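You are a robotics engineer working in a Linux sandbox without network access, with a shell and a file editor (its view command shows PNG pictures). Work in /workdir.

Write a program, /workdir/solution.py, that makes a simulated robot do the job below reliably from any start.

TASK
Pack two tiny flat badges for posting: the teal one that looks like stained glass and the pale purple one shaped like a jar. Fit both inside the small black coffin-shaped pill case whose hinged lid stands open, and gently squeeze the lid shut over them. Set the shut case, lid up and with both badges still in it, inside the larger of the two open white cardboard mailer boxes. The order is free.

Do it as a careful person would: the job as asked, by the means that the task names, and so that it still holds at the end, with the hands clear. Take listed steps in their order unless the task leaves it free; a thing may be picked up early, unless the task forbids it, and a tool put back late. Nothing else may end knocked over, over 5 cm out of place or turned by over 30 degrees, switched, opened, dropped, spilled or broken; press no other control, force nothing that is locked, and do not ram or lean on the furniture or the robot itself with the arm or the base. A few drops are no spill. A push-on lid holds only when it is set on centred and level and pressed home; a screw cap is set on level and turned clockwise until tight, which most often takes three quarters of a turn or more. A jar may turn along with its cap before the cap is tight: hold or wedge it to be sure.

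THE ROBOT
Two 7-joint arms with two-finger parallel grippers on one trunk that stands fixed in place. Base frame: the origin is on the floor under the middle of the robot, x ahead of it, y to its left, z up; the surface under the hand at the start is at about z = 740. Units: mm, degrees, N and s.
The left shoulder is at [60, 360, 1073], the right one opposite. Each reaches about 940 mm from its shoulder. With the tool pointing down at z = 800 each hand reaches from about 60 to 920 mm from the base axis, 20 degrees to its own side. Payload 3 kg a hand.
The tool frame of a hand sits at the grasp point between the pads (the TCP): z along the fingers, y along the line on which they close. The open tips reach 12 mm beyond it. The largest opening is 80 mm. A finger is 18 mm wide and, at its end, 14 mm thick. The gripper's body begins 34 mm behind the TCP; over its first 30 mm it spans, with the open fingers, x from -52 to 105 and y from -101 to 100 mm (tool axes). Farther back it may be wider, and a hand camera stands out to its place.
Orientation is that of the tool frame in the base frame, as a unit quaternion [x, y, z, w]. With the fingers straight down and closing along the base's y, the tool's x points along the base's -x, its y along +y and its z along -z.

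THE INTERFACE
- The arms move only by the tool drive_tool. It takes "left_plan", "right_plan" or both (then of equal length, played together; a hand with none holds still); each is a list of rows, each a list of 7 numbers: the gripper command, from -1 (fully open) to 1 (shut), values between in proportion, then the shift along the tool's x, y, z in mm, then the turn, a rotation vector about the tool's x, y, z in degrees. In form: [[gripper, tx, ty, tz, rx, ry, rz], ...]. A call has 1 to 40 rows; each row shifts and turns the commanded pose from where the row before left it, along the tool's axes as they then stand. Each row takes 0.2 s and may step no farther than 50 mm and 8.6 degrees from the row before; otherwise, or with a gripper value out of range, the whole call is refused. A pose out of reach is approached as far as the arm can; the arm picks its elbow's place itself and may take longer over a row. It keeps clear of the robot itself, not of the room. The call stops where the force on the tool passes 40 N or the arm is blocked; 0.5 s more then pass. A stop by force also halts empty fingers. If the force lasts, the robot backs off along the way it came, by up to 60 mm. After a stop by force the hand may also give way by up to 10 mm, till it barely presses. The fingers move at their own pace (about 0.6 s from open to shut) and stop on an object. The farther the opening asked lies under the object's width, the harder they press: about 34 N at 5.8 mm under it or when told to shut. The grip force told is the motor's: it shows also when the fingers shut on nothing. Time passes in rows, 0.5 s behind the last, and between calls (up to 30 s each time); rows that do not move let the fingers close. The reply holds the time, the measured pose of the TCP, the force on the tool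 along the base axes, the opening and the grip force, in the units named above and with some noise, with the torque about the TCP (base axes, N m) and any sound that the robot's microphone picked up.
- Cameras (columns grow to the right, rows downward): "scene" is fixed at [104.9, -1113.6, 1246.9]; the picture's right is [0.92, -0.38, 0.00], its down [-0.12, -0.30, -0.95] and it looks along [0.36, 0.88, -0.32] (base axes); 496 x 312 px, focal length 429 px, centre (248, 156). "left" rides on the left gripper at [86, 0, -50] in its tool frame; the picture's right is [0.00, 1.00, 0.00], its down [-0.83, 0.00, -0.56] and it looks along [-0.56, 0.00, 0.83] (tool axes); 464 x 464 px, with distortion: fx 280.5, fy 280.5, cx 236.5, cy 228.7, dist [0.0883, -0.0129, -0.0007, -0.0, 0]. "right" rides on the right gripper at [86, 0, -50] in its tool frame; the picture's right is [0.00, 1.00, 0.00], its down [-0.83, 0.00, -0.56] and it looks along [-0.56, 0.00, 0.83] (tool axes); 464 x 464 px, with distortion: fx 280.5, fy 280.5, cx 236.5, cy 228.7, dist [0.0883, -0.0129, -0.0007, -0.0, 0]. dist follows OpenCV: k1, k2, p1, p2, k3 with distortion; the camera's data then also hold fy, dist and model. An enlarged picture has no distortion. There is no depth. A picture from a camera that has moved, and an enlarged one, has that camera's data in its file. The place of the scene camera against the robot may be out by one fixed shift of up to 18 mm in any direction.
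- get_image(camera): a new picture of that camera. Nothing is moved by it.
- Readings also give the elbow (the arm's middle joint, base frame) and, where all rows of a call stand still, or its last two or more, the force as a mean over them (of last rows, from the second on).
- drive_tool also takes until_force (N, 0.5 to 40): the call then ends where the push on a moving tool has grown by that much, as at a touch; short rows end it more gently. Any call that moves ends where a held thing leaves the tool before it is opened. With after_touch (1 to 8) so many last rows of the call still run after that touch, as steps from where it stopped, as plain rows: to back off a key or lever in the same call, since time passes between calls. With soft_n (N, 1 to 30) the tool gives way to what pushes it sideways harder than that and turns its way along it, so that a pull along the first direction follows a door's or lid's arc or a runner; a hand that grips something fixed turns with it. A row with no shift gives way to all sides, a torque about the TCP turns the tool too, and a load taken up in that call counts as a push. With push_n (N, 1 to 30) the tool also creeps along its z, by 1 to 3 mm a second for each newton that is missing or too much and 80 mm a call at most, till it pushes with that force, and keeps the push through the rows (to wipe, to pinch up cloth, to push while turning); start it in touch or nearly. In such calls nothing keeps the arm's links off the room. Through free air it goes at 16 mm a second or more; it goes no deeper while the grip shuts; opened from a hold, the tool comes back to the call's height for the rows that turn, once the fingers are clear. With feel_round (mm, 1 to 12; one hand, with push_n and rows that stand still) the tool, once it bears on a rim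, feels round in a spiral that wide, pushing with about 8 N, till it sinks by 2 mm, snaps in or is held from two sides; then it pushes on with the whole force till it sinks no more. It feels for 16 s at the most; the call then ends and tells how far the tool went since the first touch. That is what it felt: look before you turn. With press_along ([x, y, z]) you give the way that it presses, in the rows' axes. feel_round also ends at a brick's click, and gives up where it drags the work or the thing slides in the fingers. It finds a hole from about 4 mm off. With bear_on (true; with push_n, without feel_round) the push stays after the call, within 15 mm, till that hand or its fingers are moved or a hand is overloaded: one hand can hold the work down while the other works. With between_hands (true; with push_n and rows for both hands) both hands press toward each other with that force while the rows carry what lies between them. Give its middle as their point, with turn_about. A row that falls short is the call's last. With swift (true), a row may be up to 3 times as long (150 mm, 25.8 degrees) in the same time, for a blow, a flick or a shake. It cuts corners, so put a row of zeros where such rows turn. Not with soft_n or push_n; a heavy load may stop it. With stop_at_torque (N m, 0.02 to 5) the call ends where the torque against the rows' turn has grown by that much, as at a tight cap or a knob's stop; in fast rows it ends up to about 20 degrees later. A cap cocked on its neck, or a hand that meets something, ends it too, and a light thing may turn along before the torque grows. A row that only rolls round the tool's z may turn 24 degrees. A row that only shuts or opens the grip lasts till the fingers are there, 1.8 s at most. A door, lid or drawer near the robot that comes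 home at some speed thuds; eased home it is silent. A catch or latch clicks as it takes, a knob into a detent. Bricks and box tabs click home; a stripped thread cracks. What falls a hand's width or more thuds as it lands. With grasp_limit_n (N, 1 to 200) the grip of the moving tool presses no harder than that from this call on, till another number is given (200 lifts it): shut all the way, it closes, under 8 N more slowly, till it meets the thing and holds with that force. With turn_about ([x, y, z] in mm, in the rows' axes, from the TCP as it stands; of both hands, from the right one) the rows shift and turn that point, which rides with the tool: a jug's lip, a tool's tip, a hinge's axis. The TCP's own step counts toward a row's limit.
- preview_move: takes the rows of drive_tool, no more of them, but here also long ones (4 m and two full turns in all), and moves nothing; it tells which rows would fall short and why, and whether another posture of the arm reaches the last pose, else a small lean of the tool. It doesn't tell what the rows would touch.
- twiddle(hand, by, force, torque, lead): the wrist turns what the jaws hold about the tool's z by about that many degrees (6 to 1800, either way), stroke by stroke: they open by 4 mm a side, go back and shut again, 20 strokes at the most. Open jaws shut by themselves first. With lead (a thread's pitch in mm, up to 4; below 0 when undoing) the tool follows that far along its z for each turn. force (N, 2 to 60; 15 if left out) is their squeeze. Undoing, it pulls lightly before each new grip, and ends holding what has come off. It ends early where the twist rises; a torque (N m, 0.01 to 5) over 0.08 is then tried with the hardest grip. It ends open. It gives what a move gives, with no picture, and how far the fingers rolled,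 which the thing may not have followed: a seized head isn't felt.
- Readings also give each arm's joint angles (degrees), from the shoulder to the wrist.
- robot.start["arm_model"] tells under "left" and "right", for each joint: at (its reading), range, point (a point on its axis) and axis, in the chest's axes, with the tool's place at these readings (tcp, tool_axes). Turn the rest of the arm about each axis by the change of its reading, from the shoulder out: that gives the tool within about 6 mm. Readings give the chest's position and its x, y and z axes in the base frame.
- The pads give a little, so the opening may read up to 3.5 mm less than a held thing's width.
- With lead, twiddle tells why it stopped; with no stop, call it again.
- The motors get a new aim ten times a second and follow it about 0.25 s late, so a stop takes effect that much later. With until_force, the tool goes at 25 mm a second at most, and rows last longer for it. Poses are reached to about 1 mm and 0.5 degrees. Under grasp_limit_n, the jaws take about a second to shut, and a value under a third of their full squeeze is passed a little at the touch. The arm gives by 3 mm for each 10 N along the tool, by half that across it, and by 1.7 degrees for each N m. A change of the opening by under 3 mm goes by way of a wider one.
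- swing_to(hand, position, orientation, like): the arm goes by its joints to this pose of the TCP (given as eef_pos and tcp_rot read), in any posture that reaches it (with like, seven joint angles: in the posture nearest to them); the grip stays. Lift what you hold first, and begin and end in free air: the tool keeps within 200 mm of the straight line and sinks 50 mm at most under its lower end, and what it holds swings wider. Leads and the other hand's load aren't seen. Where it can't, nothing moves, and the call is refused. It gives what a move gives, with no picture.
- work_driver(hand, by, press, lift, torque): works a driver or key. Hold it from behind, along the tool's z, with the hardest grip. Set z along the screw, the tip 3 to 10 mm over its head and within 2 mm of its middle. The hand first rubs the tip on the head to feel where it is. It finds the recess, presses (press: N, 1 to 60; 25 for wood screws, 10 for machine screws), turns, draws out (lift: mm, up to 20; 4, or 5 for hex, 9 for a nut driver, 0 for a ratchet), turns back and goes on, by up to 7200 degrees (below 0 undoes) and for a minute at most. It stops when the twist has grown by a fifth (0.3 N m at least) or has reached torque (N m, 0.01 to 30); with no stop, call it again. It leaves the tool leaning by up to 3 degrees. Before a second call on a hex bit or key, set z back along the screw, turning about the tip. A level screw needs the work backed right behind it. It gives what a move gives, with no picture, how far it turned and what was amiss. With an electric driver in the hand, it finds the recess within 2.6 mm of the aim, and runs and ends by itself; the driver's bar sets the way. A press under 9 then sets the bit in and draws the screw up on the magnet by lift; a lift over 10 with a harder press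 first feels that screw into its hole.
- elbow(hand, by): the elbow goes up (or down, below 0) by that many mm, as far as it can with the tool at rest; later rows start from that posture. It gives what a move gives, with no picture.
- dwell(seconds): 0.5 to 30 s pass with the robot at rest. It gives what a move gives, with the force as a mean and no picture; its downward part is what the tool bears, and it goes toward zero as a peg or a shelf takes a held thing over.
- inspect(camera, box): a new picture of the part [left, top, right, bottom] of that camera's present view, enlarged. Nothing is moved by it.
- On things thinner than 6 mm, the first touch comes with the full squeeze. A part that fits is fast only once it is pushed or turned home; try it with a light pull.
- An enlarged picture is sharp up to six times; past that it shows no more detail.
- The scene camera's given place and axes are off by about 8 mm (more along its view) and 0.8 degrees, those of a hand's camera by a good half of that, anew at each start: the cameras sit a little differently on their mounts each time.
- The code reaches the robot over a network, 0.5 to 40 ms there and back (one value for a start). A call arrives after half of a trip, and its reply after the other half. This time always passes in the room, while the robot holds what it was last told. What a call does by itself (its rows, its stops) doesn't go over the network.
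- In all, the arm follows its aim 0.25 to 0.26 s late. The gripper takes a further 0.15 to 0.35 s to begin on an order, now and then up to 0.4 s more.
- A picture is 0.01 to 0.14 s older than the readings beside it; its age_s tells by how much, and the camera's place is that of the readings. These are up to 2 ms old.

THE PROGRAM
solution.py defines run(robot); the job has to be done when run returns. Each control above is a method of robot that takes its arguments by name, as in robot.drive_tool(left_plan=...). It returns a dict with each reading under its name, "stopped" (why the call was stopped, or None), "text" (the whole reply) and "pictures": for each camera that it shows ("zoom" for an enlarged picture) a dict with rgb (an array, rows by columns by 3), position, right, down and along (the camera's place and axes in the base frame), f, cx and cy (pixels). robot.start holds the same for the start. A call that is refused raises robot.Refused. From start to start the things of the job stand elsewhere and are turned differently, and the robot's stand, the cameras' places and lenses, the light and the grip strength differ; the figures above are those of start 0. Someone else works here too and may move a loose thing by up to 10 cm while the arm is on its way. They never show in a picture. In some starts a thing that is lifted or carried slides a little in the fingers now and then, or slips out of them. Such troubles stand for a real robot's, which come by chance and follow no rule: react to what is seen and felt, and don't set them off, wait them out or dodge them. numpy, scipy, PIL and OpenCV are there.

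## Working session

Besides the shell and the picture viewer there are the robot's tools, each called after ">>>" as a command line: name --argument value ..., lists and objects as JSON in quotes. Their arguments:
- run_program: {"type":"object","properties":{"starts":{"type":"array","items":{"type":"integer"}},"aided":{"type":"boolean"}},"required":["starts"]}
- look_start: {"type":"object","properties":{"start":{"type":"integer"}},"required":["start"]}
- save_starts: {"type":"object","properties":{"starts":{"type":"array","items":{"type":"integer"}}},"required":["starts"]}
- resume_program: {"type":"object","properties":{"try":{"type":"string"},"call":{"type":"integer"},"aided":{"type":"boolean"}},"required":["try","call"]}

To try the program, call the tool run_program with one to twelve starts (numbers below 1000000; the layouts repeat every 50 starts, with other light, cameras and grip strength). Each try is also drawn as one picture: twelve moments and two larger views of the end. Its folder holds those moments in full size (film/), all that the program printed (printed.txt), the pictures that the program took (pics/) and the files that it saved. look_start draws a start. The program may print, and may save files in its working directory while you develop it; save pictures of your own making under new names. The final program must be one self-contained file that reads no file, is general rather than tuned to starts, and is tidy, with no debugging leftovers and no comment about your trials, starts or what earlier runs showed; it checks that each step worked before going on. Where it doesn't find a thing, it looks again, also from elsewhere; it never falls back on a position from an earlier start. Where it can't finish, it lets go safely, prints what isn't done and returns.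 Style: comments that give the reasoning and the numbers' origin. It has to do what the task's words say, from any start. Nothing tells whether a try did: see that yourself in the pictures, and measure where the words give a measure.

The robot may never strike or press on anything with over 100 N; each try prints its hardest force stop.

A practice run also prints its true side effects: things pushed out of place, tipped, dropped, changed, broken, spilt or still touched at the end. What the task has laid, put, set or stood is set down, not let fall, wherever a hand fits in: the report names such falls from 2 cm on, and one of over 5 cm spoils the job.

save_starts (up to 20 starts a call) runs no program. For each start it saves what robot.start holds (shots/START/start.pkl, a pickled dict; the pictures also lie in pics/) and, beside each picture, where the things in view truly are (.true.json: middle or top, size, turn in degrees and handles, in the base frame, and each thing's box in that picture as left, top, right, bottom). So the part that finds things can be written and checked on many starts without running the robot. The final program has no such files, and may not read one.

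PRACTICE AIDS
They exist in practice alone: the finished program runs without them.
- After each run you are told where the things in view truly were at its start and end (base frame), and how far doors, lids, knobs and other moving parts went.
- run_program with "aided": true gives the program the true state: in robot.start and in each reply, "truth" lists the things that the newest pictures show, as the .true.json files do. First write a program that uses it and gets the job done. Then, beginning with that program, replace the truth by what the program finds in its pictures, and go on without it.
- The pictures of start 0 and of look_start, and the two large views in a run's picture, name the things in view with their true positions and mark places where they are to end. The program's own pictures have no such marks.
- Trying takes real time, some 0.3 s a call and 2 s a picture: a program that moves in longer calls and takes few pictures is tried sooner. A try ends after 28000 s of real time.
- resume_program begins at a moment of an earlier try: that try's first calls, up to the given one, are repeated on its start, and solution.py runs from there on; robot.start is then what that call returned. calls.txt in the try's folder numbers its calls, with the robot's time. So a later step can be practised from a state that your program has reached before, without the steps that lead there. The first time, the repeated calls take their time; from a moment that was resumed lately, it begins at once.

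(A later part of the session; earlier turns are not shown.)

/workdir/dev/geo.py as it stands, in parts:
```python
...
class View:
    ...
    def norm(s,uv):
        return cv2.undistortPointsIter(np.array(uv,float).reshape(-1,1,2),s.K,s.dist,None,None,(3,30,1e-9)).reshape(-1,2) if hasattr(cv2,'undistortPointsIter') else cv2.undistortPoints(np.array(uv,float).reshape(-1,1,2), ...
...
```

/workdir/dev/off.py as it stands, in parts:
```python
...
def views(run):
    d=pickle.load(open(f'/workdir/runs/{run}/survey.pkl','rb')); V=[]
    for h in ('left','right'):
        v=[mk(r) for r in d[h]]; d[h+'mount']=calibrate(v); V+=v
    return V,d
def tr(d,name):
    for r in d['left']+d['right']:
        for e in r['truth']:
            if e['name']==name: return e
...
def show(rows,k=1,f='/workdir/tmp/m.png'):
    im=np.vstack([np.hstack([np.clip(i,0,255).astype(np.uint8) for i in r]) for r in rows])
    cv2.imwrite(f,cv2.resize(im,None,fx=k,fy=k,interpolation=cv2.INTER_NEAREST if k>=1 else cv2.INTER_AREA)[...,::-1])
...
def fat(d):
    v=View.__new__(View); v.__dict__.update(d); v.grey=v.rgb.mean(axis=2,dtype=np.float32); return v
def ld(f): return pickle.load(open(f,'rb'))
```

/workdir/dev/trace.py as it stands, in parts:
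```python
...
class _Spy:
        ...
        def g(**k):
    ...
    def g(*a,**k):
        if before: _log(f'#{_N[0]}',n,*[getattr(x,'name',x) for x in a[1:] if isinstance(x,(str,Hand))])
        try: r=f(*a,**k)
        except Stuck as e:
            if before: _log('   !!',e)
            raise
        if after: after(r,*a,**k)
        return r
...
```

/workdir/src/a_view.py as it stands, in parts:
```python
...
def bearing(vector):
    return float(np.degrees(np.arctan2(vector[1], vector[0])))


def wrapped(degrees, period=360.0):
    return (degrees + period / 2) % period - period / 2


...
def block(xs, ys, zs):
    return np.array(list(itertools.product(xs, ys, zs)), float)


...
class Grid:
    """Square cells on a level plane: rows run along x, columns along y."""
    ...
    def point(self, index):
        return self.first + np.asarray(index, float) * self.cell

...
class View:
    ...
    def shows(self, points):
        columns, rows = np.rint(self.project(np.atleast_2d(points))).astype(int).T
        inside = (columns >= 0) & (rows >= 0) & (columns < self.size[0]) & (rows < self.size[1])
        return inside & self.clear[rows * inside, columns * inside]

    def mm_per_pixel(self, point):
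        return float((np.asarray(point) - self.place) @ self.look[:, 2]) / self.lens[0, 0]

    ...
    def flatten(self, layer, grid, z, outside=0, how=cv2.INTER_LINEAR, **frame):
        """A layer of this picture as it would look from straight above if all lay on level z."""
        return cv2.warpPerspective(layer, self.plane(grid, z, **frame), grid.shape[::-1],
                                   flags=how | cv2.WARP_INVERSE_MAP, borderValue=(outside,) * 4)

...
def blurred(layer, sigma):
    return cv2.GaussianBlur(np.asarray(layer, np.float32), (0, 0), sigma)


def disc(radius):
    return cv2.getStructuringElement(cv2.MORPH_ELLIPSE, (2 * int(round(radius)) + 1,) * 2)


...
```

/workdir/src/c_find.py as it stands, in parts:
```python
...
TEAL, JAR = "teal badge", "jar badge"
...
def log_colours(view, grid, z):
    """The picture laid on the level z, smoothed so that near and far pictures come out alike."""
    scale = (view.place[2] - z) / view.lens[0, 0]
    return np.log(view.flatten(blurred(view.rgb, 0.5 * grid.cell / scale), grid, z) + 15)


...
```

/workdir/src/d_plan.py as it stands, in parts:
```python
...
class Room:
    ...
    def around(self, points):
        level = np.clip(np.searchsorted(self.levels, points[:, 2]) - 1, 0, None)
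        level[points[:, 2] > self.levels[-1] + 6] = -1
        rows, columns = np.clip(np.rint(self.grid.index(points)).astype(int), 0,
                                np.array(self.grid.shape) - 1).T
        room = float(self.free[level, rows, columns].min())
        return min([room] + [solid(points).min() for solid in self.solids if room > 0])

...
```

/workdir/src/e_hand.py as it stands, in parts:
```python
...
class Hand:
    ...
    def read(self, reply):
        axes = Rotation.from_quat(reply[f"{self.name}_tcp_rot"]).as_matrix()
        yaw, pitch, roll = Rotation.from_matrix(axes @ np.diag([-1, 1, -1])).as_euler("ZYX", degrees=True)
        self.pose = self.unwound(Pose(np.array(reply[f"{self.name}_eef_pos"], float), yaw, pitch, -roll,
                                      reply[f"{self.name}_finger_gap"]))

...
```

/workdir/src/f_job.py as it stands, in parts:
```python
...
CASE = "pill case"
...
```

```bash
cd /workdir && cat src/e_hand.py
```

```text
# ---------------------------------------------------------------- the hands

# Where each camera looks the table over from, at z = 1090: x, y, and the tool's yaw and pitch.
# The spots lie about 100 mm apart and out of line, so that edges of any direction show parallax.
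SURVEY = {
    "left": ((330, 200, -20, 15), (420, 90, 0, 25), (340, -30, -20, 12), (480, -20, 20, 18),
             (520, 130, 0, 25), (620, 70, -20, 18), (620, 230, -70, 25), (740, 70, -110, 25),
             (740, 210, -90, 25), (500, 280, -50, 20)),
    "right": ((330, -400, 20, 15), (420, -290, 0, 25), (340, -150, 25, 12), (450, -50, 45, 18),
              (540, -130, 0, 25), (560, -270, -20, 18), (650, -160, 20, 15), (750, -130, 110, 25),
              (780, -300, 95, 25), (650, -400, 60, 22), (500, -450, 30, 20)),
}


@dataclass
class Load:
    """What a hand holds: its name, the way it was taken, where from, its corners in the tool
    frame, the opening under which it cannot be between the pads, and a picture of the grip."""

    name: str
    way: Way
    origin: np.ndarray
    shape: np.ndarray
    least_gap: float
    picture: View

    def slid(self, view):
        """How far it has slid along the tool's x since the grip, by the pattern on its top;
        None if that pattern no longer shows."""
        half = np.array([0.35 * np.ptp(self.shape[:, 0]), 0.35 * np.ptp(self.shape[:, 1])]).clip(0, 20)
        pattern, field = (each.flatten(each.grey, Grid(-half - more, half + more, 0.5), self.shape[:, 2].min(),
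                                       axes=each.axes, origin=each.tcp)
                          for each, more in ((self.picture, 0), (view, np.array([14, 2]))))
        match = cv2.matchTemplate(field, pattern, cv2.TM_CCOEFF_NORMED).max(axis=1)
        return match.argmax() * 0.5 - 14 if match.max() > 0.5 else None


class Dropped(Stuck):
    """The hand's load has left the fingers."""

    def __init__(self, load, where):
        super().__init__(f"the {load.name} slipped out of the fingers")
        self.load, self.where = load, where


class Hand:
    """One arm with its gripper and its camera."""

    def __init__(self, robot, name):
        self.robot, self.name = robot, name
        self.side = 1 if name == "left" else -1
        self.shoulder = np.add(robot.start["chest position"], robot.start["arm_model"][name]["point"][0])
        self.rest = Pose(np.array([420.0, 480.0 * self.side, 1080.0]))
        self.mount, self.load = None, None
        self.read(robot.start)
        self.aim = self.pose

    def read(self, reply):
        axes = Rotation.from_quat(reply[f"{self.name}_tcp_rot"]).as_matrix()
        yaw, pitch, roll = Rotation.from_matrix(axes @ np.diag([-1, 1, -1])).as_euler("ZYX", degrees=True)
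        self.pose = self.unwound(Pose(np.array(reply[f"{self.name}_eef_pos"], float), yaw, pitch, -roll,
                                      reply[f"{self.name}_finger_gap"]))

    def easy_yaw(self, point):
        """The tool's yaw with the last joint in the middle of its range of 164 degrees each way."""
        return bearing(point - self.shoulder) - 45 * self.side

    def unwound(self, pose):
        middle = self.easy_yaw(pose.tcp)
        return replace(pose, yaw=middle + wrapped(pose.yaw - middle))

    def spare_reach(self, pose):
        """How many mm the arm has to spare at pose; below 0 also if the last joint lacks range."""
        if abs(wrapped(pose.yaw - self.easy_yaw(pose.tcp))) > 142:
            return -100.0
        along = pose.axes[:, 2]
        back = self.shoulder - pose.tcp + WRIST_BEHIND * along
        return ARM_LENGTH - np.hypot(back @ along, np.linalg.norm(np.cross(back, along)) - WRIST_BESIDE)

    def reaches(self, *poses):
        return all(self.spare_reach(pose) > 10 for pose in poses)

    def drive(self, *goals, step=45.0, **options):
        """Move straight through the goals, step mm a row, and come to rest. Gives the reply."""
        rows, last = [], self.aim
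        for goal in goals:
            grip = 1.0 if self.load else float(np.clip(1 - goal.gap / 40, -1, 1))
            for pose in last.steps(self.unwound(goal), step):
                spin = Rotation.from_matrix(last.axes.T @ pose.axes).as_rotvec(degrees=True)
                rows.append([grip, *map(float, last.axes.T @ (pose.tcp - last.tcp)), *map(float, spin)])
                last = pose
            rows.append([grip] + [0.0] * 6)  # the arm follows a row late and would cut the corner
        for first in range(0, len(rows), 40):
            reply = self.robot.drive_tool(**{f"{self.name}_plan": rows[first:first + 40]}, **options)
            if reply["stopped"]:
                break
        self.read(reply)
        # Rows count from the commanded pose, which the readings miss by a millimetre either way.
        arrived = np.linalg.norm(self.pose.tcp - last.tcp) < 10 and abs(self.pose.yaw - last.yaw) < 3
        trusted = np.linalg.norm(self.pose.tcp - last.tcp) < 2.5 and not reply["stopped"]
        self.aim = replace(self.pose.mixed(last, 0.5 * trusted), gap=last.gap)
        if self.load and self.pose.gap < self.load.least_gap:
            load, self.load = self.load, None
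            raise Dropped(load, self.pose.tcp)
        if not arrived and not (reply["stopped"] and "until_force" in options):
            raise Stuck(f"the {self.name} hand did not get to {last.tcp.round()}")
        return reply

    def ease(self, goal):
        """Go to goal at 25 mm/s, ready to stop at a touch; 3 N is five times the force's noise."""
        if self.drive(goal, step=5, until_force=3)["stopped"]:
            raise Stuck(f"the {self.name} hand met something at {self.pose.tcp.round()}")

    def touch_down(self, goal, early):
        """Feel for what the hand should come to rest on at goal, or up to early mm above it."""
        self.ease(goal.raised(early + 2))
        touched = self.drive(goal.raised(-4), step=1.2, until_force=2)["stopped"]
        if not touched:
            raise Stuck(f"the {self.name} hand found nothing to rest on at {goal.tcp.round()}")

    def set_gap(self, gap, **options):
        """Move only the fingers. They may begin up to 0.75 s late."""
        self.drive(*[replace(self.aim, gap=gap)] * 2, **options)

    def grip(self, name, way, spot, parts, force, gaps):
        """Shut on the thing at spot; the opening must then lie within gaps."""
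        self.set_gap(0, grasp_limit_n=force)
        gap = self.pose.gap
        if not gaps[0] < gap < gaps[1]:
            self.set_gap(way.poses[0].gap)
            raise Stuck(f"the fingers shut to {gap} mm, which is not the {name}")
        shape = (np.vstack(parts) - self.pose.tcp) @ self.pose.axes
        self.load = Load(name, way, spot, shape, gaps[0], self.look())
        self.aim = replace(self.aim, gap=gap)

    def release(self):
        """Open by 5.5 mm: clear of the pads' give, and no wider, for there are walls near."""
        self.load = None
        self.set_gap(self.pose.gap + 5.5)

    def look(self):
        picture = self.robot.get_image(camera=self.name)["pictures"][self.name]
        mount = np.zeros(6) if self.mount is None else self.mount
        view = View(picture, mount, self.pose.tcp, self.pose.axes, self.pose.gap)
        if self.load:
            view.hide(self.load.shape)
        return view

    def survey(self, shift):
        """Pictures from this hand's survey spots, all moved by shift. They go far above all things."""
        views = []
        for x, y, yaw, pitch in SURVEY[self.name]:
            self.drive(camera_at(np.array([x, y, 1090.0]) + shift, yaw, pitch))
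            views.append(self.look())
        self.drive(self.rest)
        if self.mount is None:
            self.mount = calibrate(views)
        if self.mount is None:
            raise Stuck(f"the {self.name} camera's pictures show too little to calibrate it")
        return views
```

```bash
cd /workdir && cat src/f_job.py; cat dev/trace.py; cat mk.sh; cat dev/ed.py; cat dev/off.py
```

```text
# ---------------------------------------------------------------- the job

CASE = "pill case"
HOVER = 77.0  # this far above a grip, the camera's axis meets the thing
LOW_HOVER = 30.0


class Job:
    """What is known of the things, and the steps that pack them."""

    def __init__(self, robot):
        self.left, self.right = Hand(robot, "left"), Hand(robot, "right")
        self.hands = [self.right, self.left]  # the right one first: the mailer is on its side
        self.room = self.case = self.box = self.leans = None
        self.loose = {TEAL: None, JAR: None}  # the badges that are not in the case, and their spots
        self.shut = self.boxed = False
        self.missing = {}  # where things were last seen that are no longer there
        self.surveys = 0
        self.tried = []  # name and tool yaw of each approach so far

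    # ------------------------------------------------------------ looking

    def survey(self):
        """Look the whole table over; each further survey does so from other spots."""
        shift = np.array([(0, 0, 0), (-35, 40, 20), (-20, -40, -20)][self.surveys % 3])
        self.surveys += 1
        for hand in self.hands:
            self.cross(hand, hand.rest)
        views = self.left.survey(shift) + self.right.survey(shift * [1, -1, 1])
        self.case = find_case(views, [0 if self.shut else LID_OPEN])
        self.loose = {kind: find_badge(views, kind) for kind in self.loose}
        heights = HeightMap(views, self.loose_parts())
        self.room, self.box, self.missing = Room(heights), find_box(views, heights), {}
        if self.box is not None:
            self.leans = {end: flap_lean(views, self.box, end) for end in (-1, 1)}

    def unknown(self):
        things = {CASE: self.case, "mailer": self.box, **self.loose}
        held = [hand.load.name for hand in self.hands if hand.load]
        return [name for name, spot in things.items() if spot is None and name not in held]

    def loose_parts(self, but=None):
        parts = [] if self.case is None or but == CASE else case_parts(self.case)
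        return parts + [part for kind, badge in self.loose.items() if badge is not None and kind != but
                        for part in badge_parts(badge)]

    def room_for(self, name):
        return self.room.beside(self.loose_parts(but=name))

    def note(self, name, spot):
        if name == CASE:
            self.case = spot
        else:
            self.loose[name] = spot

    def sight(self, name, views, near):
        """Where the pictures show a badge or the case, at or round near; else None."""
        if name != CASE:
            badge = find_badge(views, name, near)
            if badge is not None:
                badge[3] = near[3] + wrapped(badge[3] - near[3], 180)
            return badge
        case, support = fit_case(views, near)
        if support < 0.7:
            other = find_case(views, [near[4]], near)
            if other is not None and fit_case(views, other)[1] > support:
                case, support = other, 1.0
        return case if support > 0.5 else None

    def look_round(self, name):
        """Look for a thing from three sides round where it was."""
        near = self.missing.pop(name)
        hand = max(self.hands, key=lambda hand: (bool(hand.load), hand.spare_reach(
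            Pose(near[:3], hand.easy_yaw(near[:3])))))
        views, toward = [], bearing(hand.shoulder - near[:3])
        for side, away in ((-70, 70), (0, 110), (70, 70)):
            place = np.r_[near[:2], 1030] + away * heading(toward + side)
            self.go(hand, camera_at(place, toward + 180 + side, 12))
            views.append(hand.look())
        self.note(name, self.sight(name, views, near))

    # ------------------------------------------------------------ moving

    def cross(self, hand, goal):
        """Up, across at the lowest height that leaves 15 mm of room all round, and down to goal."""
        goal = hand.unwound(goal)
        gap = hand.aim.gap if hand.load else goal.gap
        points = np.vstack([hand_points(round(gap))] + ([hand.load.shape] if hand.load else []))
        room = self.room and self.room_for(None)
        for z in itertools.count(max(hand.aim.tcp[2], goal.tcp[2]), 15):
            route = [hand.aim.at_height(z), goal.at_height(z)]
            if not hand.reaches(*route[0].steps(route[1], 45)):  # a leaning hand swings the wrist wide
                route[1:1] = [pose.upright() for pose in route]
            poses = [pose for a, b in zip(route, route[1:]) for pose in a.steps(b, 15)]
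            if not room or all(room.around(pose.raised(-15).points(points)) >= 15 for pose in poses):
                break
        step = 30 if hand.load else 45
        hand.drive(*route, step=step)
        hand.drive(goal, step=25)

    def go(self, hand, goal):
        for other in self.hands:
            if other is not hand and np.linalg.norm(other.pose.tcp - other.rest.tcp) > 20:
                self.cross(other, other.rest)
        self.cross(hand, goal)

    def choose(self, name, ways, spot, hands, margin=5.0):
        """The best hand and way. One that was already tried on this thing comes second: another
        yaw gives another view, with the glare and the shadows elsewhere."""
        def repeats(way):
            return sum(tried == (name, id(ways)) and abs(wrapped(way.at(spot)[0].yaw - yaw)) < 30
                       for tried, yaw in self.tried)

        options = ranked((score - 3 * repeats(way), hand, way) for score, hand, way
                         in open_ways(ways, spot, hands, self.room_for(name), margin))
        if not options:
            raise Stuck(f"no hand has room at the {name}")
        self.tried.append(((name, id(ways)), options[0][1].at(spot)[0].yaw))
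        return options[0]

    def home_in(self, name, hand, way, spot):
        """Come down over a thing, measuring it on the way. Gives its spot and the last picture."""
        for height in (HOVER, LOW_HOVER):
            pose = way.at(spot)[0].raised(height)
            self.go(hand, pose) if height == HOVER else hand.ease(pose)
            view = hand.look()
            seen = self.sight(name, [view], spot)
            self.note(name, seen)
            if seen is None:
                self.missing[name] = spot
                raise Stuck(f"the {name} does not show where it was")
            if np.linalg.norm(seen[:2] - spot[:2]) > 7 or abs(wrapped(seen[3] - spot[3])) > 20:
                raise Stuck(f"the {name} is not where it was")
            spot = seen
        return spot, view

    def rise(self, hand, by=HOVER):
        """Straight up, slowly at first, while the fingers are among things."""
        hand.drive(hand.aim.raised(25), step=8)
        hand.drive(hand.aim.raised(by - 25), step=20)

    # ------------------------------------------------------------ the steps

    def suits(self, case, margin):
        """Whether all that is left to do can be done with the case at this spot."""
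        needs = [(LIFT_WAYS, [self.right])] + [(SQUEEZE_WAYS, self.hands)] * (not self.shut)
        if not all(is_open(ways, case, hands, self.room, margin) for ways, hands in needs):
            return False
        return all(self.packers(kind, case, margin) for kind in self.loose)

    def packers(self, kind, case, margin=5.0):
        """The hands that can bring this badge into the case at that spot."""
        holders = [hand for hand in self.hands if hand.load and hand.load.name == kind]
        hands = [hand for hand in holders or self.hands if is_open(LAY_WAYS, case, [hand], self.room, margin)]
        if holders or not hands:
            return hands
        room = self.room.beside(case_parts(case))
        return [hand for hand in hands if is_open(BADGE_WAYS, self.loose[kind], [hand], room, 2.0)]

    def slide_case(self):
        """Slide the open case to where there is room to work on it. If the fingers cannot get in
        along it, one finger first pulls it out of its corner, and it may turn as it comes."""
        room = self.room_for(CASE)

        def steerable(spot):
            return np.linalg.norm(spot[:2] - self.case[:2]) > 20 and all(
                is_open(CAGE_WAYS, spot + [0, 0, 0, turned, 0], self.hands, room, 15) for turned in (-20, 0, 20))

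        plan = (plan_drag(self.case, self.hands, room, CAGE_WAYS, range(-120, 121, 15),
                          lambda spot: self.suits(spot, 12))
                or plan_drag(self.case, self.hands, room, HOOK_WAYS, [0], steerable))
        if plan is None:
            raise Stuck("there is no free way to slide the case along")
        hand, way, track = plan
        case, _ = self.home_in(CASE, hand, way, self.case)
        entry, pulling = way.at(case)[0], way.at(case)[-1]
        hand.ease(entry)
        hand.set_gap(pulling.gap)
        for spot in track:
            hand.ease(way.at(spot)[-1])
            self.case = spot
        hand.set_gap(entry.gap)
        self.rise(hand)
        self.check_on(CASE, hand, self.case)

    def check_on(self, name, hand, spot):
        """Measure a thing that the hand has just left. Gives the picture."""
        view = hand.look()
        seen = self.sight(name, [view], spot)
        self.note(name, seen)
        if seen is None:
            self.missing[name] = spot
        return view

    def pick_badge(self, kind):
        hand, way = self.choose(kind, BADGE_WAYS, self.loose[kind], self.packers(kind, self.case), 2.0)
        badge, _ = self.home_in(kind, hand, way, self.loose[kind])
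        hand.touch_down(way.at(badge)[0], early=2)
        # 10 N hold 3 g with ease. The badge is 19 or 24 between the pads, less their give.
        hand.grip(kind, way, badge, badge_parts(badge), 10, (14, 27))
        self.loose[kind] = None
        self.rise(hand, 40)

    def lay_badge(self, hand):
        kind = hand.load.name
        _, way = self.choose(CASE, LAY_WAYS, self.case, [hand])
        case, view = self.home_in(CASE, hand, way, self.case)
        slid = hand.load.slid(view)
        if slid is None or abs(slid) > 7:
            print(f"The {kind} has slid in the fingers; taking it anew.")
            return self.put_down(hand)
        # The badge has 5 mm to spare each way and the fingers 3, so they share the correction.
        pose = way.at(case)[0]
        pose = replace(pose, tcp=pose.tcp - pose.axes[:, 0] * slid / 3)
        hand.touch_down(pose, early=7)  # it may come to lie on the other badge
        hand.release()
        del self.loose[kind]
        self.rise(hand)
        view = self.check_on(CASE, hand, case)
        if self.case is not None and not lies_in(self.case, kind, view):
            self.loose[kind], self.missing[kind] = None, case[:4]
            raise Stuck(f"the {kind} does not show in the case")

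    def squeeze_lid(self):
        hand, way = self.choose(CASE, SQUEEZE_WAYS, self.case, self.hands)
        case, _ = self.home_in(CASE, hand, way, self.case)
        side = np.sign(way.poses[0].roll)
        hand.ease(way.at(case)[0])
        # The low finger stays put while the other closes in small steps; the catch takes near 36.
        for gap in (72, 65, 58, 52, 47, 42, 38, 34, 31, 28):
            pose = squeezing(side, gap).at(case)
            clicked = "click" in hand.drive(pose, pose, step=2, grasp_limit_n=12)["text"]
            if clicked:
                break
        hand.set_gap(hand.pose.gap + 10)
        self.rise(hand)
        self.check_on(CASE, hand, np.r_[case[:4], 0])
        if self.case is None:
            self.missing[CASE] = np.r_[case[:4], 0 if clicked else LID_OPEN]
        self.shut = clicked
        if not clicked:
            raise Stuck("the lid did not click")

    def lift_case(self):
        reachable = is_open(LIFT_WAYS, self.case, [self.right], self.room)
        hand, way = self.choose(CASE, LIFT_WAYS, self.case, [self.right] if reachable else self.hands, 2.0)
        case, _ = self.home_in(CASE, hand, way, self.case)
        hand.ease(way.at(case)[0])
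        hand.grip(CASE, way, case, case_parts(case), 20, (30, 46))  # it is 40.6 wide there
        self.case = None
        self.rise(hand, 40)

    def stow_case(self, hand):
        def best_pose(slid):
            options = list(stow_ways(self.box, self.leans, hand.load, slid, hand))
            if not options:
                raise Stuck("the hand cannot bring the case into the mailer")
            return max(options, key=lambda option: option[0])[1].at(self.box)

        slid = 0.0
        for height in (125, 80):  # the case over the flaps, and between them
            pose = best_pose(slid).raised(height)
            self.go(hand, pose) if height == 125 else hand.ease(pose)
            view = hand.look()
            box, support = fit_box([view], self.box)
            if support < 0.5 or np.linalg.norm(box[:2] - self.box[:2]) > 8:
                self.box = None
                raise Stuck("the mailer is not where it was")
            self.box, slid = box, hand.load.slid(view)
            if slid is None or abs(slid) > 10:
                print("The case has slid in the fingers; taking it anew.")
                return self.put_down(hand)
        pose = best_pose(slid)
        hand.ease(pose.raised(55))
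        hand.touch_down(pose, early=6)
        load = hand.load
        hand.release()
        self.rise(hand, 125)
        self.boxed = True

    def put_down(self, hand):
        """Set the load on free table, near where it was taken from."""
        load = hand.load
        foot = CASE_FOOT if load.name == CASE else np.zeros((1, 3))
        room = self.room_for(load.name)
        for spot in spots_round(load.origin, 240, (0, -45, 45, 90)):
            if (room.on_table(placed(foot, spot)) > (15 if load.name == CASE else 35)
                    and is_open([load.way], spot, [hand], room, 12)
                    and (load.name != CASE or self.suits(spot, 12))):
                break
        else:
            spot = load.origin
        pose = load.way.at(spot)[0]
        self.go(hand, pose.raised(40))
        hand.touch_down(pose, early=20)
        hand.release()
        hand.set_gap(pose.gap)
        self.note(load.name, spot)
        self.rise(hand)
        self.check_on(load.name, hand, spot)

    def next_step(self):
        holder = next((hand for hand in self.hands if hand.load), None)
        if self.missing:
            self.look_round(next(iter(self.missing)))
        elif self.unknown() and holder:
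            self.put_down(holder)
        elif self.unknown():
            if self.surveys >= 4:
                raise Stuck("not found: " + ", ".join(self.unknown()))
            self.survey()
        elif holder and holder.load.name == CASE:
            self.stow_case(holder) if holder is self.right else self.put_down(holder)
        elif holder:
            self.lay_badge(holder) if self.packers(holder.load.name, self.case) else self.put_down(holder)
        elif self.shut:
            self.lift_case()
        elif not self.suits(self.case, 5):
            self.slide_case()
        elif self.loose:
            self.pick_badge(next(iter(self.loose)))
        else:
            self.squeeze_lid()

    def finish(self):
        """Work until the case is in the mailer. After a setback the hand backs off, and the next
        step follows from what is known then."""
        setbacks = 0
        for _ in range(50):
            try:
                self.next_step()
            except Stuck as why:
                print(f"Setback: {why}.")
                setbacks += 1
                if isinstance(why, Dropped):
                    self.missing[why.load.name] = np.r_[why.where[:2], TABLE, why.load.origin[3:]]
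                if setbacks > 12:
                    return
            if self.boxed:
                return

    def clear_hands(self):
        for hand in self.hands:
            try:
                if hand.load:
                    self.put_down(hand)
                self.cross(hand, hand.rest)
            except Stuck as why:
                print(f"Could not clear the {hand.name} hand: {why}.")


def run(robot):
    job = Job(robot)
    job.finish()
    job.clear_hands()
    undone = [f"the {kind} is not in the case" for kind in job.loose]
    undone += ["the lid is not shut"] * (not job.shut) + ["the case is not in the mailer"] * (not job.boxed)
    print("Not done: " + "; ".join(undone) + "." if undone else "Done.")


# ======== development trace (not part of the program)
import pickle as _pk, time as _tm
np.set_printoptions(suppress=True,precision=1,linewidth=220)
_T={}; _N=[0]
def _log(*a):
    with open('log.txt','a') as f: print(*a,file=f)
class _Spy:
    def __init__(s,r): s.r=r; s.start=r.start
    def __getattr__(s,n):
        f=getattr(s.r,n)
        def g(**k):
            r=f(**k); _N[0]+=1
            for e in (r.get('truth') or []): _T[e['name']]=e
            if n=='drive_tool':
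                h='left' if 'left_plan' in k else 'right'; ex=[l for l in r['text'].split('\n') if not l.startswith(("left","right","chest","time","stops so"))]
                ex=[l[:22]+'..touch' if 'as much as was asked' in l else l for l in ex]
                with open('moves.txt','a') as o: print(_N[0],r['time_s'],h[0],len(k[h+'_plan']),r[h+'_eef_pos'],r[h+'_finger_gap'],r[h+'_grasp_force'],r[h+'_ft_force'],*ex,file=o)
                if ex: _log('     ',_N[0],r[h+'_eef_pos'],r[h+'_finger_gap'],*ex)
            return r
        return g
def _tr(name):
    e=_T.get({CASE:'hinged pill case',TEAL:'stained glass badge',JAR:'skull jar badge'}[name])
    return e and (e['centre'],e['yaw'],e.get('tilt'),name==CASE and _T.get('pill case lid',{}).get('now')) or ''
def _wrap(cls,n,after=None,before=True):
    f=getattr(cls,n) if cls else globals()[n]
    def g(*a,**k):
        if before: _log(f'#{_N[0]}',n,*[getattr(x,'name',x) for x in a[1:] if isinstance(x,(str,Hand))])
        try: r=f(*a,**k)
        except Stuck as e:
            if before: _log('   !!',e)
            raise
        if after: after(r,*a,**k)
        return r
    setattr(cls,n,g) if cls else globals().__setitem__(n,g)
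def _save(tag,*x): _pk.dump(x,open(f'{_N[0]:03d}_{tag}.pkl','wb'))
def _slim(v):
    d=dict(v.__dict__); d.pop('grey'); return d
for _n in 'look_round slide_case pick_badge lay_badge squeeze_lid lift_case stow_case put_down'.split(): _wrap(Job,_n)
_wrap(Job,'survey',lambda r,j:_log('  ',j.case,j.loose,j.box,j.leans))
def _sg(r,j,name,views,near):
    _log(f'   {_N[0]} sight',name,r,'' if r is None or name!=CASE else round(fit_case(views,r,(1.5,))[1],2),_tr(name)); _save('sight',name,[_slim(v) for v in views],near,r,_tr(name))
_wrap(Job,'sight',_sg,False)
_wrap(Job,'choose',lambda r,j,name,ways,spot,*a:_log('   way',r[0].name,r[1].poses[0].yaw,r[1].poses[0].pitch,r[1].poses[0].roll,r[1].poses[0].gap,round(j.room_for(name).clearance(*r[1].at(spot)))),False)
_wrap(None,'plan_drag',lambda r,*a:_log('   drag',r and (r[0].name,r[1].poses[0].yaw,r[1].poses[0].pitch,r[1].poses[0].roll,r[1].poses[0].gap,r[2])),False)
_wrap(None,'lies_in',lambda r,*a:_log('   lies_in',r,_tr(a[1])),False)
_wrap(None,'fit_box',lambda r,v,*a:len(v)==1 and (_log(f'   {_N[0]} box',r),_save('box',_slim(v[0]),a[0])),False)
_wrap(Load,'slid',lambda r,l,v:(_log('   slid',r),_save('slid',_slim(l.picture),_slim(v),l.shape)),False)
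_wrap(Hand,'grip',lambda r,h,*a:_log('   grip',h.pose.tcp,h.pose.gap),False)
_wrap(None,'HeightMap',None,False) if False else None
_hm=HeightMap.__init__
def _h(s,views,loose):
    _hm(s,views,loose); _save('map',s.top,s.bare)
HeightMap.__init__=_h
_run=run
def run(robot): _run(_Spy(robot))
cd /workdir; if [ "$1" = final ]; then cat src/*.py > solution.py; else cat src/*.py dev/trace.py > solution.py; fi; python -c "import solution" && wc -l solution.py
def sub(f,a,b):
    s=open(f).read(); assert s.count(a)==1,(f,s.count(a),a); open(f,'w').write(s.replace(a,b))
def cut(f,a,b,new):
    s=open(f).read(); i=s.index(a); j=s.index(b,i) if b else len(s); open(f,'w').write(s[:i]+new+s[j:])
A,B,C,D,E,F=['/workdir/src/'+n+'.py' for n in ('a_view','b_map','c_find','d_plan','e_hand','f_job')]
import sys,pickle,time,glob,os,warnings,types
warnings.simplefilter('ignore')
exec(''.join(open(f).read() for f in sorted(glob.glob('/workdir/src/*.py'))))
np.set_printoptions(suppress=True,precision=2,linewidth=200)
CT=np.array([[0,1,0],[-.8265,0,-.5629],[-.5629,0,.8265]]).T
def mk(r,mount=np.zeros(6),gap=80):
    p=list(r['pictures'].values())[0]
    R=Rotation.from_matrix(np.column_stack([p['right'],p['down'],p['along']])@CT.T).as_matrix()
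    return View(p,mount,p['position']-R@CAMERA_AT,R,gap)
def views(run):
    d=pickle.load(open(f'/workdir/runs/{run}/survey.pkl','rb')); V=[]
    for h in ('left','right'):
        v=[mk(r) for r in d[h]]; d[h+'mount']=calibrate(v); V+=v
    return V,d
def tr(d,name):
    for r in d['left']+d['right']:
        for e in r['truth']:
            if e['name']==name: return e
def hands():
    r=types.SimpleNamespace(start=pickle.load(open('/workdir/shots/3/start.pkl','rb')))
    return Hand(r,'left'),Hand(r,'right')
def col(a,lo,hi):
    m=np.isnan(a); o=cv2.applyColorMap(np.clip(np.nan_to_num((a-lo)/(hi-lo))*255,0,255).astype(np.uint8),cv2.COLORMAP_TURBO)[...,::-1].copy(); o[m]=0; return o
def mapim(m):
    im=col(m.top,735,880); im[m.bare]=90; return im[::-1,::-1]
def show(rows,k=1,f='/workdir/tmp/m.png'):
    im=np.vstack([np.hstack([np.clip(i,0,255).astype(np.uint8) for i in r]) for r in rows])
    cv2.imwrite(f,cv2.resize(im,None,fx=k,fy=k,interpolation=cv2.INTER_NEAREST if k>=1 else cv2.INTER_AREA)[...,::-1])
def draw(v,parts,common=False,im=None,c=(255,255,0)):
    im=v.rgb.copy() if im is None else im
    mix,n=outline_of(v,parts,common)
    for u in v.project(mix@np.vstack(parts)):
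        if 0<=u[0]<im.shape[1]-1 and 0<=u[1]<im.shape[0]-1: im[int(round(u[1])),int(round(u[0]))]=c
    return im
def fat(d):
    v=View.__new__(View); v.__dict__.update(d); v.grey=v.rgb.mean(axis=2,dtype=np.float32); return v
def ld(f): return pickle.load(open(f,'rb'))
```

```bash
cd /workdir && ls runs/012_start2 | head -60; grep -n "jar" runs/012_start2/log.txt | head -20 | cut -c1-200
cat > dev/v1.py <<'E'
exec(open('/workdir/dev/off.py').read())
import re
fs=sorted(glob.glob('/workdir/runs/012_start2/*_sight.pkl'))
ims=[]
for f in fs:
    name,vs,near,res,t=ld(f)
    if name==JAR and len(vs)==1:
        v=fat(vs[0]); 
        im=v.rgb.copy(); im[~v.clear]//=2
        ims.append((f,im,res,v.tcp))
for f,_,r,t in ims[:8]: print(f[-14:],r,t)
show([[i[1] for i in ims[:3]],[i[1] for i in ims[3:6]]])
E
python dev/v1.py
```

```text
048_map.pkl
051_sight.pkl
053_sight.pkl
062_sight.pkl
064_sight.pkl
064_slid.pkl
073_sight.pkl
076_sight.pkl
078_sight.pkl
087_sight.pkl
089_sight.pkl
089_slid.pkl
098_sight.pkl
101_sight.pkl
103_sight.pkl
112_sight.pkl
114_sight.pkl
114_slid.pkl
120_sight.pkl
123_sight.pkl
125_sight.pkl
134_sight.pkl
137_sight.pkl
139_sight.pkl
148_sight.pkl
151_sight.pkl
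153_sight.pkl
162_sight.pkl
165_sight.pkl
167_sight.pkl
176_sight.pkl
179_sight.pkl
181_sight.pkl
190_sight.pkl
193_sight.pkl
195_sight.pkl
204_sight.pkl
207_sight.pkl
209_sight.pkl
218_sight.pkl
221_sight.pkl
223_sight.pkl
232_sight.pkl
235_sight.pkl
237_sight.pkl
246_sight.pkl
249_sight.pkl
251_sight.pkl
260_sight.pkl
263_sight.pkl
265_sight.pkl
274_sight.pkl
277_sight.pkl
279_sight.pkl
288_sight.pkl
291_sight.pkl
293_sight.pkl
calls.txt
film
film.png
2:   [637.4  86.6 740.  173.4 115.1] {'teal badge': array([ 413.3, -262.5,  740. ,  -83.1]), 'jar badge': array([ 439.3, -206.8,  740. ,  -22.1])} [ 750.7 -211.3  761.5   47.7] {-1: 60, 1: 6}
89:#120 pick_badge jar badge
93:   123 sight jar badge [ 440.3 -206.5  740.   -25. ]  ([439.0, -206.0, 741.0], -8.0, 0, False)
95:   125 sight jar badge None  ([404.0, -130.0, 741.0], -3.0, 0, False)
96:   !! the jar badge does not show where it was
97:#125 look_round jar badge
104:   134 sight jar badge [ 405.  -131.   740.   -13.9]  ([404.0, -130.0, 741.0], -3.0, 0, False)
105:#134 pick_badge jar badge
109:   137 sight jar badge [ 405.5 -129.7  740.   -23.2]  ([404.0, -130.0, 741.0], -3.0, 0, False)
111:   139 sight jar badge None  ([404.0, -130.0, 741.0], -3.0, 0, False)
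112:   !! the jar badge does not show where it was
113:#139 look_round jar badge
120:   148 sight jar badge [ 404.5 -130.5  740.   -16.7]  ([404.0, -130.0, 741.0], -3.0, 0, False)
121:#148 pick_badge jar badge
125:   151 sight jar badge [ 405.4 -129.7  740.   -22.8]  ([404.0, -130.0, 741.0], -3.0, 0, False)
127:   153 sight jar badge None  ([404.0, -130.0, 741.0], -3.0, 0, False)
128:   !! the jar badge does not show where it was
129:#153 look_round jar badge
136:   162 sight jar badge [ 404.6 -130.6  740.   -18.3]  ([404.0, -130.0, 741.0], -3.0, 0, False)
137:#162 pick_badge jar badge
/123_sight.pkl [ 440.27 -206.49  740.    -25.04] [ 439.9 -206.8  828.5]
/125_sight.pkl None [ 438.9 -206.   781.6]
/137_sight.pkl [ 405.54 -129.67  740.    -23.23] [ 405.2 -130.2  829.8]
/139_sight.pkl None [ 406.1 -129.8  781.9]
/151_sight.pkl [ 405.38 -129.73  740.    -22.78] [ 405.2 -130.3  829.3]
/153_sight.pkl None [ 405.4 -129.4  782.4]
/165_sight.pkl [ 405.57 -129.77  740.    -21.55] [ 405.6 -131.   829.9]
/167_sight.pkl None [ 405.6 -130.4  782.4]
```

View /workdir/tmp/m.png

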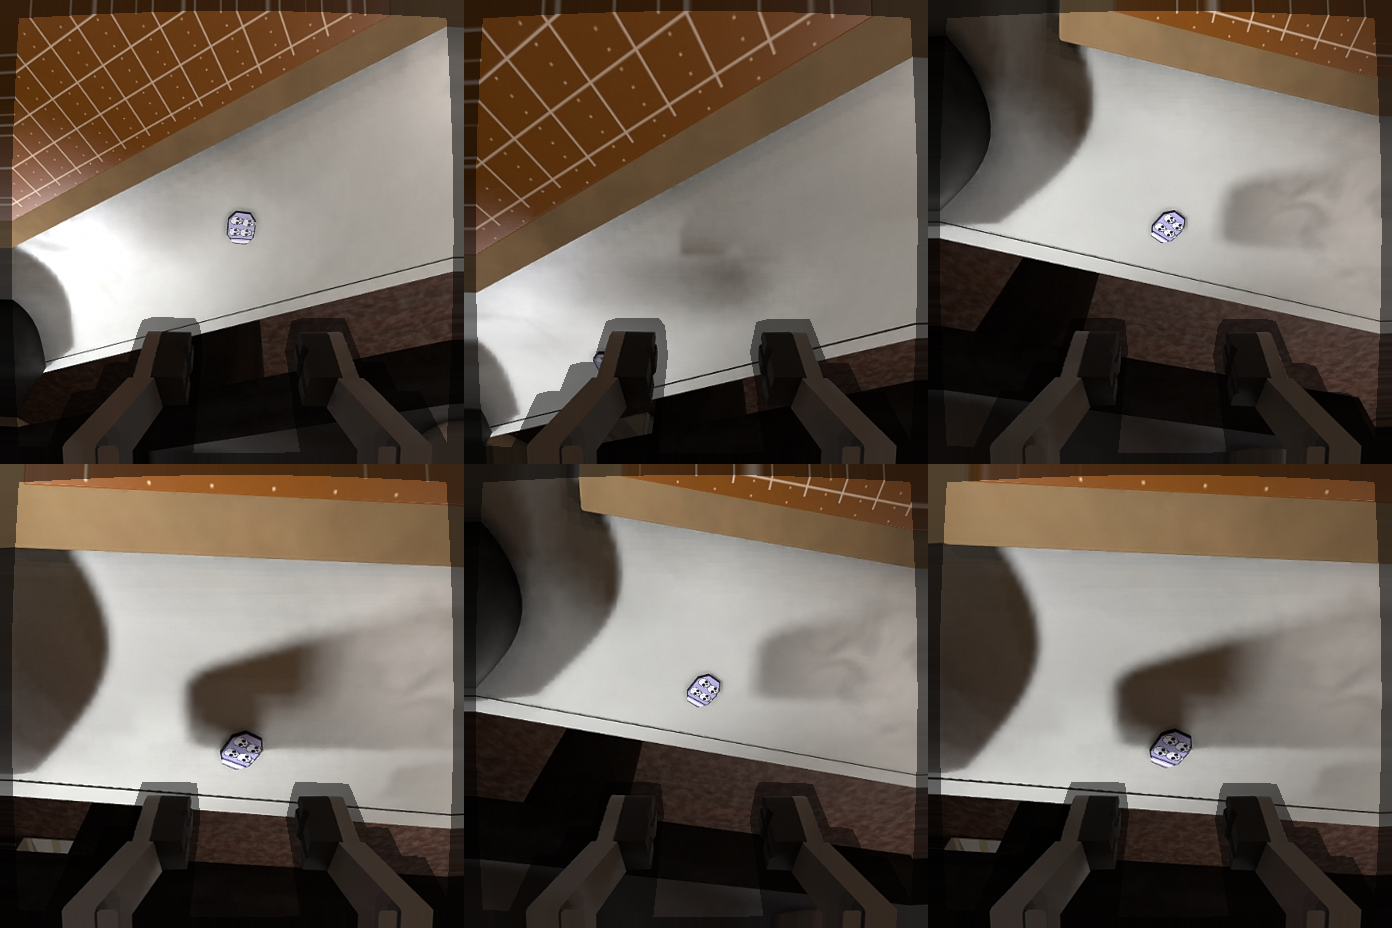

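```bash
cd /workdir && ls runs | tr '\n' ' '; ls runs/*/survey.pkl | wc -l
cat > dev/v2.py <<'E'
exec(open('/workdir/dev/off.py').read())
rows=[];ims=[]
for f in ['051','053','076','078','123','137','139','134']:
    name,vs,near,res,t=ld(f'/workdir/runs/012_start2/{f}_sight.pkl')
    v=fat(vs[0]); c=np.array(t[0]); g=Grid.around(c,24,0.3)
    im=v.flatten(v.rgb,g,742.5,how=cv2.INTER_CUBIC)
    col_=log_colours(v,g,742.5)
    hp=np.linalg.norm(col_-blurred(col_,1.2/0.3),axis=2)
    ims.append((im,np.dstack([hp*500]*3)))
    print(f,name,t,res)
show([[i[0] for i in ims],[i[1] for i in ims]])
E
python dev/v2.py
```

```text
002_start1 004_start0 005_start1 006_start0 007_start1 008_start0 008_start12 008_start13 008_start16 008_start17 008_start2 008_start21 008_start29 008_start34 008_start39 008_start4 008_start9 009_start0 010_start10 010_start13 010_start5 010_start8 011_start13 011_start5 012_start13 012_start2 14
051 teal badge ([413.0, -262.0, 741.0], 93.0, 0, False) [ 413.77 -261.62  740.    -92.92]
053 teal badge ([413.0, -262.0, 741.0], 93.0, 0, False) [ 414.75 -261.23  740.    -96.85]
076 teal badge ([410.0, -261.0, 741.0], 98.0, 0, False) [ 411.1  -259.82  740.    -88.13]
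078 teal badge ([410.0, -261.0, 741.0], 98.0, 0, False) [ 412.23 -259.86  740.    -94.15]
123 jar badge ([439.0, -206.0, 741.0], -8.0, 0, False) [ 440.27 -206.49  740.    -25.04]
137 jar badge ([404.0, -130.0, 741.0], -3.0, 0, False) [ 405.54 -129.67  740.    -23.23]
139 jar badge ([404.0, -130.0, 741.0], -3.0, 0, False) None
134 jar badge ([404.0, -130.0, 741.0], -3.0, 0, False) [ 405.03 -130.97  740.    -13.85]
```

View /workdir/tmp/m.png

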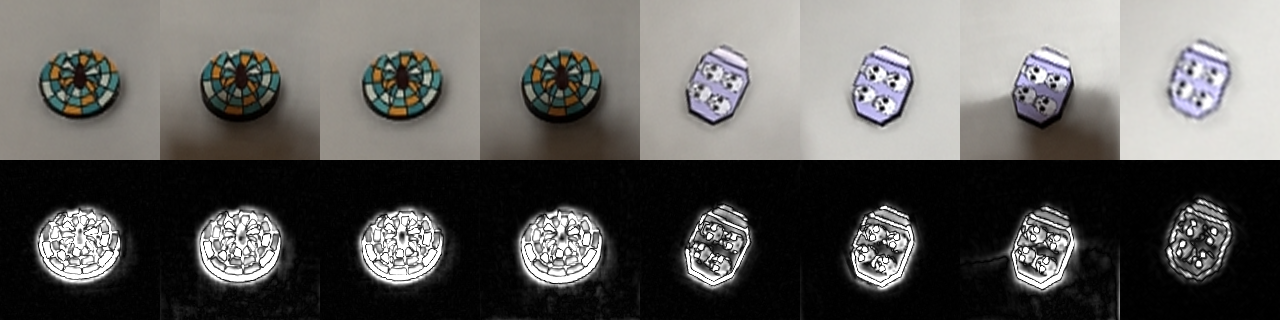

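```bash
cd /workdir && cat > dev/v3.py <<'E'
exec(open('/workdir/dev/off.py').read())
old=measure_badge
def new(view, near, floor, S=1.2, TH=0.5):
    cell = 0.5
    grid = Grid.around(near, 28, cell)
    points = grid.point(np.indices(grid.shape).transpose(1, 2, 0))
    radius = np.linalg.norm(points - near[:2], axis=2)
    colours = log_colours(view, grid, floor + 1.2)
    fine = max(S, 1.5*view.mm_per_pixel(np.r_[near[:2],floor]))
    detail = blurred(np.linalg.norm(colours - blurred(colours, fine / cell), axis=2), 0.6/cell)
    level=np.percentile(detail[radius<12],70)
    odd = detail > max(TH*level,0.03)
    odd = cv2.morphologyEx(odd.astype(np.uint8), cv2.MORPH_CLOSE, disc(2.5 / cell))
    inside, ring = radius < 10.5, (radius > 14.5) & (radius < 18)
    score = cv2.filter2D(odd.astype(np.float32), -1, inside / inside.sum() - ring / ring.sum())
    score = blurred(score, 1 / cell) * (radius < 8)
    middle = points[np.unravel_index(score.argmax(), score.shape)]
    m=ndimage.binary_fill_holes(odd & (np.linalg.norm(points - middle, axis=2) < 15.5))
    m=cv2.morphologyEx(m.astype(np.uint8),cv2.MORPH_OPEN,disc(3/cell))>0
    patch = points[m]
    if len(patch) < 10:
        return np.r_[middle, floor, 0], 0.0
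    slant = (middle - view.place[:2]) / (view.place[2] - floor) * 2.5
    spread = np.cov(patch.T) - 2.6 * np.outer(slant, slant) / max(np.linalg.norm(slant), 1e-6)
    return np.r_[patch.mean(axis=0), floor, bearing(np.linalg.eigh(spread)[1][:, 1])], score.max()
if not os.path.exists('/workdir/tmp/bdata.pkl'):
    D=[]
    for f in sorted(glob.glob('/workdir/runs/012_start2/*_sight.pkl'))[:30]:
        name,vs,near,res,t=ld(f)
        if name!=CASE:
            for v in vs:
                v=fat(v)
                if v.shows(np.array(t[0])+block((-14,14),(-14,14),[0])).all(): D.append((name,v.__dict__,np.array(t[0]),t[1],f[-22:-10]))
    for run in ['011_start5','011_start13','010_start8','010_start10']:
        V,d=views(run)
        for name,n in((TEAL,'stained glass badge'),(JAR,'skull jar badge')):
            e=tr(d,n); c=np.array(e['centre'])
            for v in V:
                if v.shows(c+block((-14,14),(-14,14),[0])).all(): D.append((name,v.__dict__,c,e['yaw'],run))
    pickle.dump(D,open('/workdir/tmp/bdata.pkl','wb'))
D=ld('/workdir/tmp/bdata.pkl')
for lab,fn in (('old',old),('new',new),('new.4',lambda *a:new(*a,TH=.4)),('new.6',lambda *a:new(*a,TH=.6))):
  for name in (TEAL,JAR):
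    for lo,hi in ((0,110),(110,200),(200,999)):
        R=[]
        for n,v,c,yaw,tag in D:
            v=fat(v)
            if n==name and lo<v.place[2]-740<hi:
                b,s=fn(v,c+[3,-3,0],740.)
                R.append([*(b[:2]-c[:2]),wrapped(b[3]-yaw,180),s])
        R=np.array(R); g=R[:,3]>.5
        print(lab,name[:4],lo,len(R),g.sum(),np.median(R[g],0),R[g].std(0))
E
python dev/v3.py
```

```text
Traceback (most recent call last):
  File "/workdir/dev/v3.py", line 35, in <module>
    V,d=views(run)
        ~~~~~^^^^^
  File "<string>", line 11, in views
FileNotFoundError: [Errno 2] No such file or directory: '/workdir/runs/010_start8/survey.pkl'
```

```bash
cd /workdir && ls runs/*/survey.pkl | tr '\n' ' '; sed -i "s/for run in \['011_start5','011_start13','010_start8','010_start10'\]/for run in [p.split('\/')[-2] for p in glob.glob('\/workdir\/runs\/*\/survey.pkl')]/" dev/v3.py; python dev/v3.py
```

```text
runs/008_start0/survey.pkl runs/008_start12/survey.pkl runs/008_start13/survey.pkl runs/008_start16/survey.pkl runs/008_start17/survey.pkl runs/008_start2/survey.pkl runs/008_start21/survey.pkl runs/008_start29/survey.pkl runs/008_start34/survey.pkl runs/008_start39/survey.pkl runs/008_start4/survey.pkl runs/008_start9/survey.pkl runs/011_start13/survey.pkl runs/011_start5/survey.pkl old teal 0 3 3 [ 2.17  0.71 -9.    0.68] [0.31 0.23 1.23 0.03]
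old teal 110 5 5 [ 1.05  0.35 -6.03  0.95] [0.17 0.38 0.45 0.  ]
old teal 200 81 80 [0.3  0.17 9.2  0.93] [0.63 0.67 5.76 0.03]
old jar  0 4 0 [nan nan nan nan] [nan nan nan nan]
old jar  110 5 5 [  1.4    0.26 -19.28   0.86] [0.14 0.33 1.32 0.01]
old jar  200 145 144 [  0.09  -0.18 -13.89   0.87] [0.71 0.83 8.02 0.07]
new teal 0 3 3 [ 1.41 -0.23  6.2   0.99] [0.34 0.24 0.23 0.  ]
new teal 110 5 5 [ 1.61 -0.33  5.83  0.98] [0.18 0.37 0.44 0.  ]
new teal 200 81 80 [-0.08 -0.14  0.51  0.95] [ 0.81  0.95 11.27  0.06]
new jar  0 4 4 [  2.39   0.8  -24.98   0.93] [0.12 0.2  1.67 0.01]
new jar  110 5 5 [  1.92   0.67 -16.96   0.92] [0.17 0.52 1.67 0.  ]
new jar  200 145 145 [  0.03  -0.04 -15.56   0.93] [1.04 1.23 9.72 0.07]
new.4 teal 0 3 3 [ 1.31 -0.2   6.75  0.99] [0.36 0.22 0.89 0.  ]
new.4 teal 110 5 5 [ 1.45 -0.5   5.93  0.99] [0.19 0.39 0.85 0.  ]
new.4 teal 200 81 81 [-0.08 -0.26  2.58  0.96] [ 0.75  1.05 12.25  0.07]
new.4 jar  0 4 4 [  2.28   0.79 -24.24   0.95] [0.08 0.18 0.73 0.  ]
new.4 jar  110 5 5 [  1.99   0.62 -17.66   0.94] [0.16 0.5  1.03 0.  ]
new.4 jar  200 145 145 [ -0.01  -0.15 -16.74   0.96] [0.95 1.17 9.08 0.08]
new.6 teal 0 3 3 [ 1.49 -0.09  7.36  0.98] [0.32 0.26 0.44 0.  ]
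new.6 teal 110 5 5 [ 1.67 -0.33  5.77  0.97] [0.16 0.4  0.43 0.  ]
new.6 teal 200 81 80 [ 0.04 -0.01 -0.1   0.94] [0.86 0.94 8.97 0.06]
new.6 jar  0 4 4 [  2.53   0.8  -25.89   0.9 ] [0.12 0.22 1.62 0.01]
new.6 jar  110 5 5 [  1.92   0.68 -18.84   0.9 ] [0.15 0.52 0.97 0.  ]
new.6 jar  200 145 145 [  0.1    0.09 -13.94   0.9 ] [ 1.07  1.27 12.82  0.07]
```

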